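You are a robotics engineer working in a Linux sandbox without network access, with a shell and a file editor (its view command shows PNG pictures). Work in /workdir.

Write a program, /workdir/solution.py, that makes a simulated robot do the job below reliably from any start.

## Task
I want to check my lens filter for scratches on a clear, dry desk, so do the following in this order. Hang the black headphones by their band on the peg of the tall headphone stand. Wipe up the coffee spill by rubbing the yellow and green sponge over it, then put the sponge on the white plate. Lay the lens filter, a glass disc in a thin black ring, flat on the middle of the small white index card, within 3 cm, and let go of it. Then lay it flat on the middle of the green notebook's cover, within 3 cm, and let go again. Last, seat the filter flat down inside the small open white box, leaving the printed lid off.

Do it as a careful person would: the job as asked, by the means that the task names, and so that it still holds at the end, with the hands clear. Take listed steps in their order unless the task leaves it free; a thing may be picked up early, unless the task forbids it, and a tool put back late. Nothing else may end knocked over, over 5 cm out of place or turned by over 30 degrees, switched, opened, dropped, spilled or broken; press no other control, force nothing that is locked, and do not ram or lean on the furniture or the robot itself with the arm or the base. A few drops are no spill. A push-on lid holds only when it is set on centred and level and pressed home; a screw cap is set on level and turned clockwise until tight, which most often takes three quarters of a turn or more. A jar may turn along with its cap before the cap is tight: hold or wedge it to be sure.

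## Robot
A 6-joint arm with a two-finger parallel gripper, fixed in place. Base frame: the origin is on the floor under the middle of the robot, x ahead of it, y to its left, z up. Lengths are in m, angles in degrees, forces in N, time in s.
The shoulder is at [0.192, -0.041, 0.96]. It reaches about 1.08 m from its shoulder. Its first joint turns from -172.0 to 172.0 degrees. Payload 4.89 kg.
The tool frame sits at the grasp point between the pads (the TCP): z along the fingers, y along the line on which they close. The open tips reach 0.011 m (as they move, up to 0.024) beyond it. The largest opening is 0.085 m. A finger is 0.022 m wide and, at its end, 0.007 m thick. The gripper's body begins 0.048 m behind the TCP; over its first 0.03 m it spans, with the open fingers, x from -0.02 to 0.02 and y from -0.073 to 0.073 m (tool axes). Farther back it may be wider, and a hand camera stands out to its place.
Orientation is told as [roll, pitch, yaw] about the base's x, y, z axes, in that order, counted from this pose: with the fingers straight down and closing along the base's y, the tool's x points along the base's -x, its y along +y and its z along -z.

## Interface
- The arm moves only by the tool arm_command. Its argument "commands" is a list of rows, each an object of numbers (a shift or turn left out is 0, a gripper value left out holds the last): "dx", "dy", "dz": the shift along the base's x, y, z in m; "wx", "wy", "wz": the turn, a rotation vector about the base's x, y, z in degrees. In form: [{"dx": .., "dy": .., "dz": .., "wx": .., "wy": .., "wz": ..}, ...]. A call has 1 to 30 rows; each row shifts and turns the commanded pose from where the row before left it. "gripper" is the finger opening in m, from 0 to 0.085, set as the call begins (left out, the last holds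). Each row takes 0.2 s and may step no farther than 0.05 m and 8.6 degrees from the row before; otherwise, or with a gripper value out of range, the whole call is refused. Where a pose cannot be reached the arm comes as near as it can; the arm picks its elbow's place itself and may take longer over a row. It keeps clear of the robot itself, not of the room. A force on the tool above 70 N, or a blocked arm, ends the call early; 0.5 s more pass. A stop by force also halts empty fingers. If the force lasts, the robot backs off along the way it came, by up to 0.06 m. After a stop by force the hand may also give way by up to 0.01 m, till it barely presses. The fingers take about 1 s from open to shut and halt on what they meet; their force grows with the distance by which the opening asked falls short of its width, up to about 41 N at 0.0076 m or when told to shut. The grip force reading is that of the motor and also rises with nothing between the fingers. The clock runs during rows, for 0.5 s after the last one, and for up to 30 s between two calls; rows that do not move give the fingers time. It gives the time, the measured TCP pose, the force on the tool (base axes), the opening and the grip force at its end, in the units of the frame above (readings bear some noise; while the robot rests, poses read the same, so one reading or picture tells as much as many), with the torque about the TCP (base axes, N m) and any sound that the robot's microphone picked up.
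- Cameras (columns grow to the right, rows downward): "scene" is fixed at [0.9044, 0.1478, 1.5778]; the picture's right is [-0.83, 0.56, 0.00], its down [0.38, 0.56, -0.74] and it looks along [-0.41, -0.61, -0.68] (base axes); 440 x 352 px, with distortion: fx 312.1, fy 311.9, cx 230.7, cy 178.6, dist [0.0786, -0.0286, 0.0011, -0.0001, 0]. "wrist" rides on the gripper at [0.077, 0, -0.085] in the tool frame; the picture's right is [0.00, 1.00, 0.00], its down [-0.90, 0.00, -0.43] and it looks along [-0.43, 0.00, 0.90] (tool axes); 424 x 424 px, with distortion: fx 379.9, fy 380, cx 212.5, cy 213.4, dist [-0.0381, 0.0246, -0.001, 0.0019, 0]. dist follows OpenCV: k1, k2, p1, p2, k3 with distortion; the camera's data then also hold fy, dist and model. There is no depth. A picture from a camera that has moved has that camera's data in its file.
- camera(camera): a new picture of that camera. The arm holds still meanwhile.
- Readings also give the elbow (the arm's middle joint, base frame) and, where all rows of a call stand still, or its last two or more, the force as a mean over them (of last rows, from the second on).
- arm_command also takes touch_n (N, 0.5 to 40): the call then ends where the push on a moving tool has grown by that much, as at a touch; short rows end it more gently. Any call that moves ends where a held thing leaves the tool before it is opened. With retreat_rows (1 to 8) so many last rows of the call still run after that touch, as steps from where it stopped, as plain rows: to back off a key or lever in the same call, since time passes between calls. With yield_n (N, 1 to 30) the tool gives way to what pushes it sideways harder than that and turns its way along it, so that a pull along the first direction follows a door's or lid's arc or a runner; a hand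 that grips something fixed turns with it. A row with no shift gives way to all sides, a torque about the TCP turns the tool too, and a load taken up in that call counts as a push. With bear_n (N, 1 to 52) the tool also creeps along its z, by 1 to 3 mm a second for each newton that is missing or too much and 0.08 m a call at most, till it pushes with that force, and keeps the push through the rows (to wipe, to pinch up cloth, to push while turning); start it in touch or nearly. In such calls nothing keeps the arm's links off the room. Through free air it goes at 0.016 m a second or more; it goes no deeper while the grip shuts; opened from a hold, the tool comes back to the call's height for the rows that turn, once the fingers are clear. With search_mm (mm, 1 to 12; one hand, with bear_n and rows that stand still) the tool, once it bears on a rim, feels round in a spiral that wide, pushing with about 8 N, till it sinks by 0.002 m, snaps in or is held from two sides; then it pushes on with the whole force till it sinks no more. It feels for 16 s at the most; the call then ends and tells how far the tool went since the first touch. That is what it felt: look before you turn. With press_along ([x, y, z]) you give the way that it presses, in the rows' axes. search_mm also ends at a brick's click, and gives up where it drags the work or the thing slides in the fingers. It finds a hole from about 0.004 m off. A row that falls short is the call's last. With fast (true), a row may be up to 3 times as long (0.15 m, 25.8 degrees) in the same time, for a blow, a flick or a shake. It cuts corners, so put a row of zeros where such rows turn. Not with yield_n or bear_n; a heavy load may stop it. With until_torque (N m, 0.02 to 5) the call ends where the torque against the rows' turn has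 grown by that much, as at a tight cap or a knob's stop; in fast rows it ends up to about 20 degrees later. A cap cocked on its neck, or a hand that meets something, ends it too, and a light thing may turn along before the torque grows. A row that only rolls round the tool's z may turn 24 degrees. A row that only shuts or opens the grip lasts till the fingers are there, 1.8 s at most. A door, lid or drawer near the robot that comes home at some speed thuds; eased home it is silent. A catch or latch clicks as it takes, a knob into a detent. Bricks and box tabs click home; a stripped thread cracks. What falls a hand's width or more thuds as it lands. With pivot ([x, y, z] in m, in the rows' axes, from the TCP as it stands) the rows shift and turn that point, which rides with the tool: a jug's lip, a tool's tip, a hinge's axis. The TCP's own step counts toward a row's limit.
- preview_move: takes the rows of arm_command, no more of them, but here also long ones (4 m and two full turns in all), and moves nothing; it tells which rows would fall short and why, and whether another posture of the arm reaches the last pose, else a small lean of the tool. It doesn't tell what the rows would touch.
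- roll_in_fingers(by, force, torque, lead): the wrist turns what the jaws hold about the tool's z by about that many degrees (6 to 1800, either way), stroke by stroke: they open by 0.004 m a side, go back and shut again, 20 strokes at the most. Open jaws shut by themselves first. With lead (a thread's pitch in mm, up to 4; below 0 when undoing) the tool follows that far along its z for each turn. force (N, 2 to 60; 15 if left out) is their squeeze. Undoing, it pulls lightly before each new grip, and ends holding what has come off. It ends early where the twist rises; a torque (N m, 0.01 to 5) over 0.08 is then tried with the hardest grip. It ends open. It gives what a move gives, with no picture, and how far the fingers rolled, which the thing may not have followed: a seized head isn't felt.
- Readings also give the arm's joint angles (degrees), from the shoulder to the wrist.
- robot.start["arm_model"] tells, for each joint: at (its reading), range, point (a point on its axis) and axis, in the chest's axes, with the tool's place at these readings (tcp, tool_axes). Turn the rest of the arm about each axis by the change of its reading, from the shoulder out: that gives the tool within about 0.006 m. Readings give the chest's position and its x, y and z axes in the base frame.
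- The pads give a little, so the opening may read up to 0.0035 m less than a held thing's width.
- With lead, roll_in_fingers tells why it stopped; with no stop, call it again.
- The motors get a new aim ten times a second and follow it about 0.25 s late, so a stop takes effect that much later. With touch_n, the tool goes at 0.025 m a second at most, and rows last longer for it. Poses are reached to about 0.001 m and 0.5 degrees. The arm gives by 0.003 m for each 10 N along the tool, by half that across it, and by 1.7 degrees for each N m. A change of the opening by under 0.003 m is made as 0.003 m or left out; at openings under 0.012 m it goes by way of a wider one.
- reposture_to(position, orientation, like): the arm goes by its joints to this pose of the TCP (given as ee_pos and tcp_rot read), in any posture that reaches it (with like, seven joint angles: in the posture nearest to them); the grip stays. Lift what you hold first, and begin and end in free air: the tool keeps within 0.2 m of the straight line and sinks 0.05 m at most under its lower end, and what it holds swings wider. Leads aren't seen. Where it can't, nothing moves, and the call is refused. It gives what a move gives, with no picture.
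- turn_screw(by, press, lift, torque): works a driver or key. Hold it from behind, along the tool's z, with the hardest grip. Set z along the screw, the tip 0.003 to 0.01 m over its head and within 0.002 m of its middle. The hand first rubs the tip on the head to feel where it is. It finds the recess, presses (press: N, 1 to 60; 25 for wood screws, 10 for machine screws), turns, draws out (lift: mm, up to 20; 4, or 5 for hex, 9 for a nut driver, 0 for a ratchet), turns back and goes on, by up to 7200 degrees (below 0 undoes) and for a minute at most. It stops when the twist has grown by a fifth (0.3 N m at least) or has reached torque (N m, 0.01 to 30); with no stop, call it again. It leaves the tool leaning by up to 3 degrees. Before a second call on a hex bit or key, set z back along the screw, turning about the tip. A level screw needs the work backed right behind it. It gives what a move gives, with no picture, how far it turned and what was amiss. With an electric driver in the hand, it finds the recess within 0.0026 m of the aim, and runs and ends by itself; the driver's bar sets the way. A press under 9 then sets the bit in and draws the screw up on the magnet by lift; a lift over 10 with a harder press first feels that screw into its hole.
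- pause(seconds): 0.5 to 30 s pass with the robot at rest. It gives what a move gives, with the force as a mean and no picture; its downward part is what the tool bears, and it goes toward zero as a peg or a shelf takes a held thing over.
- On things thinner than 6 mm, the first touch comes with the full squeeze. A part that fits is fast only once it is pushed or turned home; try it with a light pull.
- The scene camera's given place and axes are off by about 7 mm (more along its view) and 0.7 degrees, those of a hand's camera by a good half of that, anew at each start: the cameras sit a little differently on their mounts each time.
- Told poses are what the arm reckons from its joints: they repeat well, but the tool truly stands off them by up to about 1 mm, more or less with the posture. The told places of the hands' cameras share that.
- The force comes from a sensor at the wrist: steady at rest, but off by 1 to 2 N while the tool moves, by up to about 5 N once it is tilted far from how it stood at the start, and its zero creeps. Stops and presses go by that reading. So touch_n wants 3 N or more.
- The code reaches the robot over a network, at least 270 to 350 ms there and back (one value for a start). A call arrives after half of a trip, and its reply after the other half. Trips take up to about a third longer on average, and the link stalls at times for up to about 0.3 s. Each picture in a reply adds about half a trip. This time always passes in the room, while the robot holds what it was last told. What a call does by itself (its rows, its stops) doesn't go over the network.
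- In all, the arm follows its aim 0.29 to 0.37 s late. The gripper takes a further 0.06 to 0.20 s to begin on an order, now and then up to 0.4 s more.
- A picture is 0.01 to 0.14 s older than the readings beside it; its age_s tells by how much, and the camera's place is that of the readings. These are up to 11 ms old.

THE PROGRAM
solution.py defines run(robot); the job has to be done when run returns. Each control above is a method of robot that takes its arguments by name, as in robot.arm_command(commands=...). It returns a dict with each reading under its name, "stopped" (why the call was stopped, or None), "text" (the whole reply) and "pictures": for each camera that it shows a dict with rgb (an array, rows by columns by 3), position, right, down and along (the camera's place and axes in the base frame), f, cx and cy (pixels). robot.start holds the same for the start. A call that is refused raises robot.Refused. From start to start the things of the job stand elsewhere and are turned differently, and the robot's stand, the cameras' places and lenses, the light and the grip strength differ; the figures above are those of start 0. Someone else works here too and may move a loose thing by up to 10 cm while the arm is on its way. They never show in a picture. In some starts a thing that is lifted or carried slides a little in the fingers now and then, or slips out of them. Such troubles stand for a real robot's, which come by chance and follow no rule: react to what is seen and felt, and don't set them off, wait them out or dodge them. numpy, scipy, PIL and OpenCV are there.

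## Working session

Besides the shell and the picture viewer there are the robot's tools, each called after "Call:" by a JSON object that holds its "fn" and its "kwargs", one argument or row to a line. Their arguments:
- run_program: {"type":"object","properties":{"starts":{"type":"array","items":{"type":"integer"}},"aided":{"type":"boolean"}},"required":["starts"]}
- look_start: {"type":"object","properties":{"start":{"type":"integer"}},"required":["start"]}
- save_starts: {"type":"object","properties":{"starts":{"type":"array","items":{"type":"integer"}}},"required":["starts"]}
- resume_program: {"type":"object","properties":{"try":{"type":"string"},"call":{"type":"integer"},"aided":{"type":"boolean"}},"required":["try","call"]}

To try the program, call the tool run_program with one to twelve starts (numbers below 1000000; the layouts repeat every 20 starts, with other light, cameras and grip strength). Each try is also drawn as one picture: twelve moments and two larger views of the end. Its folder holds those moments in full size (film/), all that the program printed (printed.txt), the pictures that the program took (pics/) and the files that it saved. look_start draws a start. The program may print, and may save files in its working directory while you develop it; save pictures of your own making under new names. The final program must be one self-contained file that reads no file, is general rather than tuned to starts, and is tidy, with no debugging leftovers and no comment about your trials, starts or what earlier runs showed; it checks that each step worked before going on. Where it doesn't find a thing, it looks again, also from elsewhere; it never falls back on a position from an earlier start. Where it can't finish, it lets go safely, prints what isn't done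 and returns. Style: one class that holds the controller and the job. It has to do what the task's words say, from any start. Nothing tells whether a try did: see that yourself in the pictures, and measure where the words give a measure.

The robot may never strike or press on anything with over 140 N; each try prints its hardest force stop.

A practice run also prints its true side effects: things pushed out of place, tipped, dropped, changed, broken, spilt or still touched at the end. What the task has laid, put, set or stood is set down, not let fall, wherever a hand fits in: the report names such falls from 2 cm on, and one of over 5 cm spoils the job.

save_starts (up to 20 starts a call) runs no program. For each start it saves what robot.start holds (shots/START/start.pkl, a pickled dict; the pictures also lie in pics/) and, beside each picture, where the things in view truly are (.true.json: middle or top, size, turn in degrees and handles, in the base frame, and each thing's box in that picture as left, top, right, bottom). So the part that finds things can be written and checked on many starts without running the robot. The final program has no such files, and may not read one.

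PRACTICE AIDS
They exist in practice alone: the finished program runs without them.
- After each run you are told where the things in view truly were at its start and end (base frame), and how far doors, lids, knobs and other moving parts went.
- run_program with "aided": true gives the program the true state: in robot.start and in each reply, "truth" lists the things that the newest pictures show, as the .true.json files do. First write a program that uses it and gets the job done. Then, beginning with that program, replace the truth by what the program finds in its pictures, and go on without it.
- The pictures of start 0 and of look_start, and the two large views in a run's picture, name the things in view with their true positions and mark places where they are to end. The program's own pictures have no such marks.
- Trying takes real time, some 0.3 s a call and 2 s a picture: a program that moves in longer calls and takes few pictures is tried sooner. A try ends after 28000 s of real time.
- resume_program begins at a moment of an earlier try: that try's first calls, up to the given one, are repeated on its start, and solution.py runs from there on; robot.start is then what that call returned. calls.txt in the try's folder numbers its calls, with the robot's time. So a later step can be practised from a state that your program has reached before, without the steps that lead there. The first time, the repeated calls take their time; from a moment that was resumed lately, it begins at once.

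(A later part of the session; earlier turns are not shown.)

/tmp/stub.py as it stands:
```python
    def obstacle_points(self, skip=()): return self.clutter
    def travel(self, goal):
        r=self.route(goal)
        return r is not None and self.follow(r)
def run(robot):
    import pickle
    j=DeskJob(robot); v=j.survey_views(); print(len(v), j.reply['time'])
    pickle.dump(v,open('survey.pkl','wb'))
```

```bash
cd /workdir; ls; wc -l src/*.py; cat build.sh dev.py stub.py ed.py
```

```text
__pycache__
base.py
build.sh
cache.py
dev.py
e1.py
e2.py
e3.py
e4.py
ed.py
fake.py
fit1.py
fit2.py
hull.py
pics
runs
shots
solution.py
src
start0
stub.py
t_cal.py
t_crop.py
t_dbg.py
t_find.py
t_plan.py
t_st.py
t_sv.py
tmp
tools.py
  110 src/00_head.py
  103 src/10_shapes.py
  187 src/20_arm.py
  103 src/30_cam.py
   97 src/35_calib.py
  216 src/40_find.py
   51 src/50_hand.py
   90 src/60_head.py
  957 total
#!/bin/bash
# usage: build.sh [devfile]  -> solution.py
cd /workdir; cat src/*.py > solution.py; [ -n "$1" ] && cat "$@" >> solution.py; python -m py_compile solution.py && wc -l solution.py


# ---- practice-only hooks
import pickle as _pk, resource as _res, traceback as _tb, sys as _sys
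_log = open('log.txt', 'w'); _views = open('views.pkl', 'wb'); _n = [0]
def _say(*a):
    print(*a, file=_log, flush=True)
def _who():
    return '<'.join(f.name for f in _tb.extract_stack()[-3:-8:-1] if f.name not in ('follow', 'shift', '_w', '<listcomp>', 'look_from'))
_photo, _cmd, _notice, _search = DeskJob.photograph, DeskJob.command, DeskJob.notice, DeskJob.search
def _photograph(self):
    v = _photo(self); v.index = _n[0]; _n[0] += 1
    _pk.dump(dict(view=v, who=_who(), things=dict(self.things), held=self.held, hold=self.hold, desk=self.desk, err=self.mount_error,
                  clutter=self.clutter, desk_points=self.desk_points, time=self.reply['time']), _views); _views.flush()
    _say('PIC', v.index, _who()); return v
def _command(self, rows, **o):
    ok = _cmd(self, rows, **o); r = self.reply
    _say('%.1f' % r['time'], _who(), len(rows), o or '', 'p', np.round(self.place, 4), 'F', r['contact_force'], 'gap', r['finger_gap'], r['gripper_force'], 'q', np.int32(r['joint angles'])[[0, 1, 3, 4, 5, 6]],
         '' if ok else 'STOP ' + str(r['stopped']), [l for l in r['text'].split('\n') if 'reach' in l or 'sound' in l or 'heard' in l] or '')
    return ok
def _notice2(self, name, *a, **k):
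    m = _notice(self, name, *a, **k); _say('  notice', name, None if m is None else round(float(m), 4), np.round(self.things[name][0], 4), round(float(bearing(self.things[name][1][:, 0])))); return m
def _search2(self, name, *a, **k):
    f = _search(self, name, *a, **k); _say('  search', name, f and (round(float(f.support), 2), round(float(f.seen), 2), np.round(f.pose[0], 3))); return f
DeskJob.photograph, DeskJob.command, DeskJob.notice, DeskJob.search = _photograph, _command, _notice2, _search2

def run(robot):
    import pickle
    j=DeskJob(robot); v=j.take_stock(); print(len(v), j.reply['time'], j.desk, len(j.clutter))
    for x in v: x.maps={}
    pickle.dump(dict(views=v,start=dict(robot.start),things=j.things,clutter=j.clutter,desk=j.desk,err=j.mount_error,desk_points=j.desk_points,features=j.features,pose=j.pose),open('survey.pkl','wb'))
    print(_res.getrusage(0).ru_maxrss)
import glob
def sub(a,b,cnt=1):
    fs=[f for f in sorted(glob.glob('/workdir/src/*.py')) if a in open(f).read()]
    assert len(fs)==1,(len(fs),a[:80])
    s=open(fs[0]).read(); assert cnt is None or s.count(a)==cnt,(s.count(a),a[:80]); open(fs[0],'w').write(s.replace(a,b))
def method(name,new):
    """replace a whole method (with its decorator kept) by new text"""
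    import re
    fs=[f for f in sorted(glob.glob('/workdir/src/*.py')) if f'    def {name}(' in open(f).read()]; assert len(fs)==1,(name,fs)
    s=open(fs[0]).read(); i=s.index(f'\n    def {name}(')+1
    m=re.search(r'\n\n(    def |    @|    # ---|\ndef )',s[i:]); k=i+m.start()+1 if m else len(s)
    open(fs[0],'w').write(s[:i]+new.strip('\n')+'\n'+s[k:] if new.strip() else s[:i]+s[k+1:])
```

```bash
cd /workdir; cat src/00_head.py src/10_shapes.py src/20_arm.py
```

```text
"""Hang up the headphones, wipe up the spill, and take the lens filter to card, notebook and box."""
import itertools
from types import SimpleNamespace as Record

import cv2
import numpy as np
from scipy.optimize import least_squares
from scipy.spatial import ConvexHull, cKDTree
from scipy.spatial.transform import Rotation

UP = np.array([0.0, 0.0, 1.0])
FINGERS_DOWN = np.diag([-1.0, 1.0, -1.0])
ROW_KEYS = ("dx", "dy", "dz", "wx", "wy", "wz")

# The arm's links (m) and the joint ranges that keep it clear of itself and its mast (degrees).
UPPER_ARM, FOREARM, SIDE_OFFSET, WRIST_LINK, TOOL_LENGTH = 0.425, 0.392, 0.134, 0.1, 0.242
JOINT_LOW = np.array([-109.5, -50.0, 12.0, -55.0, 25.0, -170.0])
JOINT_HIGH = np.array([165.0, 100.0, 156.0, 268.0, 155.0, 170.0])
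OPEN = 0.085

# The wrist camera in the tool frame: its place and its right, down and viewing axes.
CAMERA_PLACE = np.array([0.077, 0.0, -0.085])
CAMERA_AXES = np.array([[0.0, 1.0, 0.0], [-0.9027, 0.0, -0.4303], [-0.4303, 0.0, 0.9027]])

USUAL_DESK_HEIGHT = 0.75


def unit(v):
    v = np.asarray(v, float)
    return v / np.maximum(np.linalg.norm(v, axis=-1, keepdims=True), 1e-12)


def dot(a, b):
    return np.sum(a * b, axis=-1)


def turn(vector):
    """The rotation matrix of a rotation vector in degrees."""
    return Rotation.from_rotvec(np.array(vector, float), degrees=True).as_matrix()


def turn_of(matrix):
    return Rotation.from_matrix(matrix).as_rotvec(degrees=True)


def heading(degrees):
    a = np.radians(degrees)
    return np.stack([np.cos(a), np.sin(a), np.zeros_like(a)], axis=-1)


def bearing(v):
    return np.degrees(np.arctan2(v[..., 1], v[..., 0]))


def level(v):
    return np.asarray(v, float) * [1.0, 1.0, 0.0]


def axes_from(z, x):
    """Right-handed axes (as columns) with the given z, and x as near as may be to the given x."""
    z, x = np.broadcast_arrays(unit(z), np.asarray(x, float))
    x = unit(x - z * dot(x, z)[..., None])
    return np.stack([x, np.cross(z, x), z], axis=-1)


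def placed(pose, points):
    """Points given in a frame (place, axes), told in that frame's parent."""
    return np.asarray(points, float) @ pose[1].T + pose[0]


def within(pose, points):
    return (np.asarray(points, float) - pose[0]) @ pose[1]


def compose(outer, inner):
    """A pose that is given within another, told in that one's parent; either may be a stack of poses."""
    return outer[0] + (outer[1] @ np.asarray(inner[0], float)[..., None])[..., 0], outer[1] @ inner[1]


def zip_poses(poses):
    return np.array([pose[0] for pose in poses]), np.array([pose[1] for pose in poses])


def picked(poses, index):
    return poses[0][index], poses[1][index]


def inverse(pose):
    return -pose[0] @ pose[1], pose[1].T


def grid(*values):
    """All combinations of the values, one array for each argument."""
    return [g.ravel() for g in np.meshgrid(*[np.asarray(v, float) for v in values], indexing="ij")]


def thinned(points, cell):
    """One of the points for each cell that they fill."""
    return points[np.unique(np.round(points / cell), axis=0, return_index=True)[1]]


def raised(pose, by):
    return pose[0] + by * UP, pose[1]


def backed(pose, by):
    """A tool pose drawn back along the fingers."""
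    return pose[0] - by * pose[1][..., 2], pose[1]


def slab(length, width, height, foot=0.0):
    return np.stack(grid([-length / 2, length / 2], [-width / 2, width / 2], [foot, height]), axis=-1)


def round_part(rings, axes=np.eye(3), centre=(0.0, 0.0, 0.0)):
    """The corners of a convex body of elliptic rings, each given as two radii and a place along z."""
    circle = heading(np.arange(0.0, 360.0, 15.0))
    return np.vstack([circle * [a, b, 0] + z * UP for a, b, z in rings]) @ axes.T + centre


def band_point(angle):
    """The middle of the lying headphones' band, and its direction, at an angle from its crown."""
    def point(a):
        return heading(a) * np.interp(a, *BAND[:, [0, 1]].T)[..., None] + UP * np.interp(a, *BAND[:, [0, 2]].T)[..., None]
    angle = np.asarray(angle, float)
    return point(angle), unit(point(angle + 8) - point(angle - 8))


def cup_pose(cup):
    """An ear cup's middle and its axes: x along its length, y up, z through its faces."""
    return cup[:3], turn(UP * cup[3]) @ turn([90, 0, 0])


def headphone_parts():
    parts = []
    for first, last, steps, thickness, width in BAND_SECTIONS:
        middle, along = band_point(np.linspace(first, last, steps + 1))
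        across = unit(np.cross(along, UP))
        corners = np.stack([middle + across * thickness * a + np.cross(across, along) * width * b
                            for a in (-0.5, 0.5) for b in (-0.5, 0.5)], axis=1)
        parts += [np.vstack(corners[i:i + 2]) for i in range(steps)]
    for cup in CUPS:
        rings = [(0.056 * size, 0.0425 * size, -np.sign(cup[1]) * out)
                 for size, out in ((0.88, -0.0207), (1.0, -0.016), (1.0, 0.0097), (0.69, 0.0207))]
        parts.append(round_part(rings, cup_pose(cup)[1], cup[:3]))
    return parts


# The lying headphones, x toward the band's crown. Band: angle, radius and height of its middle line;
# its bare and padded sections: angles, pieces, thickness and width; cups: middle and heading;
# crown: the place that rests on the peg, with x upward when they hang and z across the band.
BAND = np.array([[-95, 0.090, 0.044], [-70, 0.093, 0.037], [-50, 0.086, 0.028], [-20, 0.084, 0.018],
                 [0, 0.082, 0.015], [20, 0.078, 0.016], [45, 0.074, 0.022], [65, 0.073, 0.030], [95, 0.092, 0.036]])
BAND_SECTIONS = [(-92, -53, 3, 0.004, 0.025), (-53, 64, 9, 0.0155, 0.03), (64, 92, 3, 0.004, 0.025)]
CUPS = np.array([[-0.047, -0.056, 0.0426, -21.3], [-0.0556, 0.0574, 0.0417, 13.6]])
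CROWN = np.array([0.075, 0.0, 0.016]), turn([0, 0, 4]) @ turn([0, 12, 0])

# The stand, x from the peg's free end toward the post.
PEG_HEIGHT, PEG_RADIUS, PEG_END, POST_PLACE = 0.265, 0.011, -0.044, 0.04
ALONG_X = turn([0, 90, 0])
STAND_FOOT = round_part([(0.065, 0.065, 0.0), (0.065, 0.065, 0.01)])
STAND_POST = round_part([(0.007, 0.007, 0.01), (0.007, 0.007, 0.255)], centre=(POST_PLACE, 0, 0))
STAND_PEG = [round_part([(r, r, a), (r, r, b)], ALONG_X, UP * PEG_HEIGHT)
             for r, a, b in ((PEG_RADIUS, PEG_END, 0.046), (0.018, PEG_END, PEG_END + 0.004))]

# Weights on the logarithms of red, green and blue that make a colour stand out from the wooden desk.
SHADES = {"green": (-1, 1, 0), "white": (-1, 0, 2), "black": (-2, 0, 1), "dark": (-0.6, -0.9, 0.5),
          "brown": (0.6, 0, -1)}

# The small motions (m, degrees) by which a fit may move a thing that lies on the desk.
ON_DESK = np.diag([0.001] * 3 + [0.5] * 3)[[0, 1, 5]]


def skin(parts, spacing=0.01):
    """Points all over the faces of convex parts."""
    points = []
    for a, b, c in np.vstack([part[ConvexHull(part).simplices] for part in parts]):
        steps = np.linspace(0, 1, 2 + int(np.linalg.norm([b - a, c - a, c - b], axis=1).max() / spacing))
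        u, v = grid(steps, steps)
        points.append((a + np.outer(u, b - a) + np.outer(v, c - a))[u + v < 1.001])
    return thinned(np.vstack(points), 0.6 * spacing)


def shape_of(parts, shade, contrast, least, turns, height, more=()):
    """What a thing looks like, in a frame under its middle.

    Its convex parts, their shade and its usual step at their edge, the least share of the outline that
    pictures have to bear out, the range of turns that differ, its mean height and parts of other shades.
    """
    return Record(parts=parts, shade=shade, contrast=contrast, least=least, turns=turns, height=height,
                  body=[*parts, *more], skin=skin([*parts, *more]))


SHAPES = {
    "notebook": shape_of([slab(0.21, 0.148, 0.013, 0.008)], "green", 0.4, 0.5, 180, 0.012,
                         [slab(0.21, 0.158, 0.012)]),
    "plate": shape_of([round_part([(0.06, 0.06, 0.0), (0.1, 0.1, 0.02)])], "white", 0.6, 0.55, 0, 0.018),
    "card": shape_of([slab(0.127, 0.076, 0.002)], "white", 0.6, 0.7, 180, 0.002),
    "box": shape_of([slab(0.104, 0.079, 0.031)], "white", 0.6, 0.72, 180, 0.018),
    "sponge": shape_of([slab(0.089, 0.061, 0.032, 0.024)], "green", 0.35, 0.6, 180, 0.03,
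                       [slab(0.089, 0.061, 0.024)]),
    "stand": shape_of([STAND_FOOT, *STAND_PEG], "black", 0.6, 0.55, 0, 0.008, [STAND_POST]),
    "headphones": shape_of(headphone_parts(), "black", 0.6, 0.4, 360, 0.035),
    "filter": shape_of([round_part([(0.03, 0.03, 0.0), (0.03, 0.03, 0.007)])], "dark", 0.45, 0.7, 0, 0.004),
}
CUP_SKIN = skin(SHAPES["headphones"].parts[-2:])
BAND_OPENING = 0.044

# What other things may lie on: the half sizes of the surface, and its height over the desk.
SURFACES = {"notebook": (0.105, 0.074, 0.013), "card": (0.0635, 0.038, 0.002),
            "box": (0.049, 0.0365, 0.0035), "plate": (0.07, 0.07, 0.006)}


class DeskJob:
    """The controller and the job. A pose is a pair: a place and a matrix whose columns are axes."""

    def __init__(self, robot):
        self.robot = robot
        self.read(robot.start)
        self.shoulder = np.array(robot.start["chest position"]) + robot.start["arm_model"]["point"][0]
        self.desk = USUAL_DESK_HEIGHT
        self.mount_error = np.zeros(6)
        self.features = self.clutter = self.desk_points = np.zeros((0, 3))
        self.things = {}
        self.held = self.hold = None

    # ------------------------------------------------------------------ arm model

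    def read(self, reply):
        self.reply = reply
        self.place = np.array(reply["ee_pos"], float)
        self.axes = Rotation.from_euler("xyz", reply["tcp_rot"], degrees=True).as_matrix() @ FINGERS_DOWN
        self.gap = float(reply["finger_gap"])
        self.force = np.array(reply["contact_force"], float)
        return reply

    @property
    def pose(self):
        return self.place, self.axes

    def arm_plane(self, place, along):
        """The arm's forward and left directions, and the wrist link's, for tools pointing along."""
        wrist = place - TOOL_LENGTH * along - self.shoulder
        radius = np.maximum(np.hypot(wrist[..., 0], wrist[..., 1]), SIDE_OFFSET + 1e-3)
        forward = heading(bearing(wrist) - np.degrees(np.arcsin(SIDE_OFFSET / radius)))
        left = np.cross(UP, forward)
        return forward, left, unit(np.cross(along, left))

    def posture(self, place, axes):
        """Inverse kinematics, elbow up, for any number of tool poses."""
        along, tool_x = axes[..., 2], axes[..., 0]
        forward, left, link = self.arm_plane(place, along)
        wrist = place - TOOL_LENGTH * along
        arm = wrist - WRIST_LINK * link - self.shoulder
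        out, high = dot(arm, forward), arm[..., 2]
        bend = np.arccos(np.clip((out ** 2 + high ** 2 - UPPER_ARM ** 2 - FOREARM ** 2)
                                 / (2 * UPPER_ARM * FOREARM), -1, 1))
        lean = np.arctan2(out, high) - np.arctan2(FOREARM * np.sin(bend), UPPER_ARM + FOREARM * np.cos(bend))
        link_lean = (np.arctan2(dot(link, forward), link[..., 2]) + np.pi / 2) % (2 * np.pi) - np.pi / 2
        joints = np.degrees(np.stack([
            np.arctan2(forward[..., 1], forward[..., 0]), lean, bend, lean + bend + np.pi / 2 - link_lean,
            np.arccos(np.clip(dot(along, left), -1, 1)),
            np.arctan2(dot(np.cross(tool_x, link), along), -dot(tool_x, link))], axis=-1))
        past_mast = joints[..., 0] >= JOINT_LOW[0] + 80 * np.maximum(0.33 - out, 0)
        return Record(
            joints=joints, left=left, link=link, wrist=wrist,
            elbow=self.shoulder + UPPER_ARM * (np.sin(lean)[..., None] * forward + np.cos(lean)[..., None] * UP),
            forearm_end=self.shoulder + out[..., None] * forward + high[..., None] * UP,
            reached=np.all((joints >= JOINT_LOW) & (joints <= JOINT_HIGH), axis=-1) & (out > 0.12) & past_mast)

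    def axes_with_roll(self, place, along, roll):
        """The tool's axes when it points along and the last joint stands at roll."""
        link = self.arm_plane(place, along)[2]
        a = np.radians(roll)[..., None]
        return axes_from(along, -(link * np.cos(a) + np.cross(along, link) * np.sin(a)))

    @staticmethod
    def tip_length(gap):
        """How far the finger tips reach beyond the TCP at this opening."""
        return float(np.interp(gap, [0.0, 0.015, 0.04, 0.058, 0.067, 0.075, 0.085],
                               [0.0245, 0.0245, 0.0225, 0.0188, 0.0166, 0.0144, 0.011]))

    def hand_balls(self, gap):
        """Balls (x, y, z, radius) in the tool frame that cover the fingers (the first six), hand and camera."""
        pairs = [(gap / 2 + 0.004, self.tip_length(gap) - 0.011, 0.011), (gap / 2 + 0.008, -0.012, 0.013),
                 (gap / 2 + 0.016, -0.036, 0.017), (0.032 + gap / 4, -0.066, 0.022)]
        return np.array([(0, side * y, z, radius) for y, z, radius in pairs for side in (-1, 1)]
                        + [(0, 0, -0.085, 0.04), (0.05, 0, -0.11, 0.025), (0.08, 0, -0.097, 0.032)])

    def arm_balls(self, arm, along):
        """Centres and radii of balls that cover the links from the elbow to the flange."""
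        centres = [arm.elbow + f * (arm.forearm_end - arm.elbow) for f in (0, 0.25, 0.5, 0.7, 0.85)]
        centres += [arm.forearm_end + d * arm.left for d in (-0.015, 0.06)]
        centres += [arm.wrist - d * arm.link for d in (0.11, 0.055)]
        centres += [arm.wrist + d * along for d in (-0.02, 0.04, 0.1)]
        return np.stack(centres, axis=-2), np.array([0.06] + [0.043] * 4 + [0.049] * 5 + [0.043] * 2)

    def load_balls(self, name=None, hold=None):
        """Balls in the tool frame that cover a thing held in that way, or else what is held now."""
        name, hold = (name, hold) if name else (self.held, self.hold)
        if not name:
            return None
        points = placed(hold, thinned(SHAPES[name].skin, 0.03))
        return np.c_[points, np.full(len(points), 0.004 if name == "filter" else 0.012)]

    def obstacle_points(self, skip=(), clutter=True):
        points = [placed(pose, SHAPES[name].skin) for name, pose in self.things.items()
                  if name not in skip and name != self.held]
        return np.vstack([self.clutter if clutter else np.zeros((0, 3)), *points])

    def clearance(self, place, axes, gap=None, load=None, skip=(), extra=None):
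        """The least distance of arm, hand and load (balls in the tool frame) from what stands about.

        It is negative for poses out of reach. Nearness to the desk does not count for the fingers.
        """
        place, axes = np.reshape(place, (-1, 3)), np.reshape(axes, (-1, 3, 3))
        arm = self.posture(place, axes)
        centres, radii = self.arm_balls(arm, axes[..., 2])
        least = np.min(centres[..., 2] - radii, axis=-1) - (self.desk + 0.02)
        balls = self.hand_balls(self.gap if gap is None else gap)
        if load is not None:
            balls = np.vstack([balls, load])
        centres = np.concatenate([centres, place[:, None] + balls[:, :3] @ axes.transpose(0, 2, 1)], axis=1)
        radii = np.r_[radii, balls[:, 3]]
        over_desk = (centres[..., 2] - radii - self.desk)[:, len(radii) - len(balls):]
        least = np.minimum(least, np.delete(over_desk, np.s_[:6], axis=1).min(axis=1))
        points = np.vstack([self.obstacle_points(skip)] + ([] if extra is None else [extra]))
        if len(points):
            distance = cKDTree(points).query(centres, distance_upper_bound=0.2)[0]
            least = np.minimum(least, np.min(distance - radii, axis=-1))
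        return np.where(arm.reached, np.minimum(least, 0.1), -1.0)

    # ------------------------------------------------------------------ motion

    def between(self, start, end, step, swing):
        """Poses on a straight line, the tool turning the way that its last joint allows."""
        ends = self.posture(*zip_poses([start, end])).joints
        angle = np.degrees(np.arccos(np.clip(start[1][:, 2] @ end[1][:, 2], -1, 1)))
        count = max(np.linalg.norm(end[0] - start[0]) / step, angle / swing, 1)
        while True:
            f = np.linspace(0, 1, int(np.ceil(count)) + 1)
            places = start[0] + f[:, None] * (end[0] - start[0])
            along = unit(start[1][:, 2] + f[:, None] * (end[1][:, 2] - start[1][:, 2]))
            axes = self.axes_with_roll(places, along, ends[0, 5] + f * (ends[1, 5] - ends[0, 5]))
            largest = np.linalg.norm(turn_of(axes[1:] @ axes[:-1].transpose(0, 2, 1)), axis=-1).max()
            if largest <= swing or count > 200:
                return places[1:], axes[1:]
            count = np.ceil(count) * min(largest / swing, 2.0) + 0.5

    def through(self, poses, step=0.04, swing=7.5):
        legs = [self.between(a, b, step, swing) for a, b in zip(poses, poses[1:])]
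        return np.vstack([leg[0] for leg in legs]), np.vstack([leg[1] for leg in legs])

    def command(self, rows, **options):
        """Sends rows of six numbers; tells whether they all ran."""
        for first in range(0, len(rows), 30):
            commands = [dict(zip(ROW_KEYS, map(float, row))) for row in rows[first:first + 30]]
            reply = self.read(self.robot.arm_command(commands=commands, **options))
            if reply["stopped"] or "out of reach" in reply["text"]:
                return False
        return True

    def follow(self, poses, step=0.04, swing=7.5, **options):
        """Moves through the poses on straight lines; tells whether nothing stopped the arm."""
        places, axes = self.through([self.pose, *poses], step, swing)
        places, axes = np.vstack([self.place, places]), np.vstack([self.axes[None], axes])
        rows = np.hstack([np.diff(places, axis=0), turn_of(axes[1:] @ axes[:-1].transpose(0, 2, 1))])
        return self.command(rows, **options)

    def shift(self, by, step=0.02, **options):
        return self.follow([(self.place + by, self.axes)], step, **options)

    def grip(self, gap):
        self.command(np.zeros((4, 6)), gripper=float(np.clip(gap, 0.0, OPEN)))

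    def route(self, start, goal, load=None, skip=()):
        """Waypoints to the goal: straight if there is room, else raised or drawn in toward the robot."""
        wanted = min(0.03, *(self.clearance(*pose, load=load, skip=skip)[0] - 0.004 for pose in (start, goal)))
        best = None
        for rise, draw_in in [(0, 0), (0, 0.08), (0.08, 0), (0.08, 0.08), (0, 0.16), (0.16, 0.08),
                              (0.08, 0.16), (0.2, 0.2), (0.3, 0.12), (0.1, 0.28), (0.3, 0.28)]:
            vias = []
            for place, axes in (start, goal):
                out = level(place - self.shoulder)
                via = place - unit(out) * np.clip(np.linalg.norm(out) - 0.4, 0, draw_in)
                via[2] = max(place[2], min(place[2] + rise, self.desk + 0.45))
                vias.append((via, axes))
            for poses in ([vias[0], goal], [vias[1], goal], [*vias, goal]) if rise or draw_in else ([goal],):
                room = self.clearance(*self.through([start, *poses], 0.015, 5.0), load=load, skip=skip).min()
                if room >= max(wanted, 0.0):
                    return poses
                if best is None or room > best[0]:
                    best = room, poses
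        return best[1] if best[0] > max(min(wanted, 0.008), -0.02) else None

    def travel(self, goal, skip=(), **options):
        """Moves to a pose with whatever is held; tells whether it got there."""
        poses = self.route(self.pose, goal, self.load_balls(), skip)
        pace = (0.025, 5.0) if self.held else (0.04, 7.5)
        return poses is not None and self.follow(poses, *pace, **options)
```

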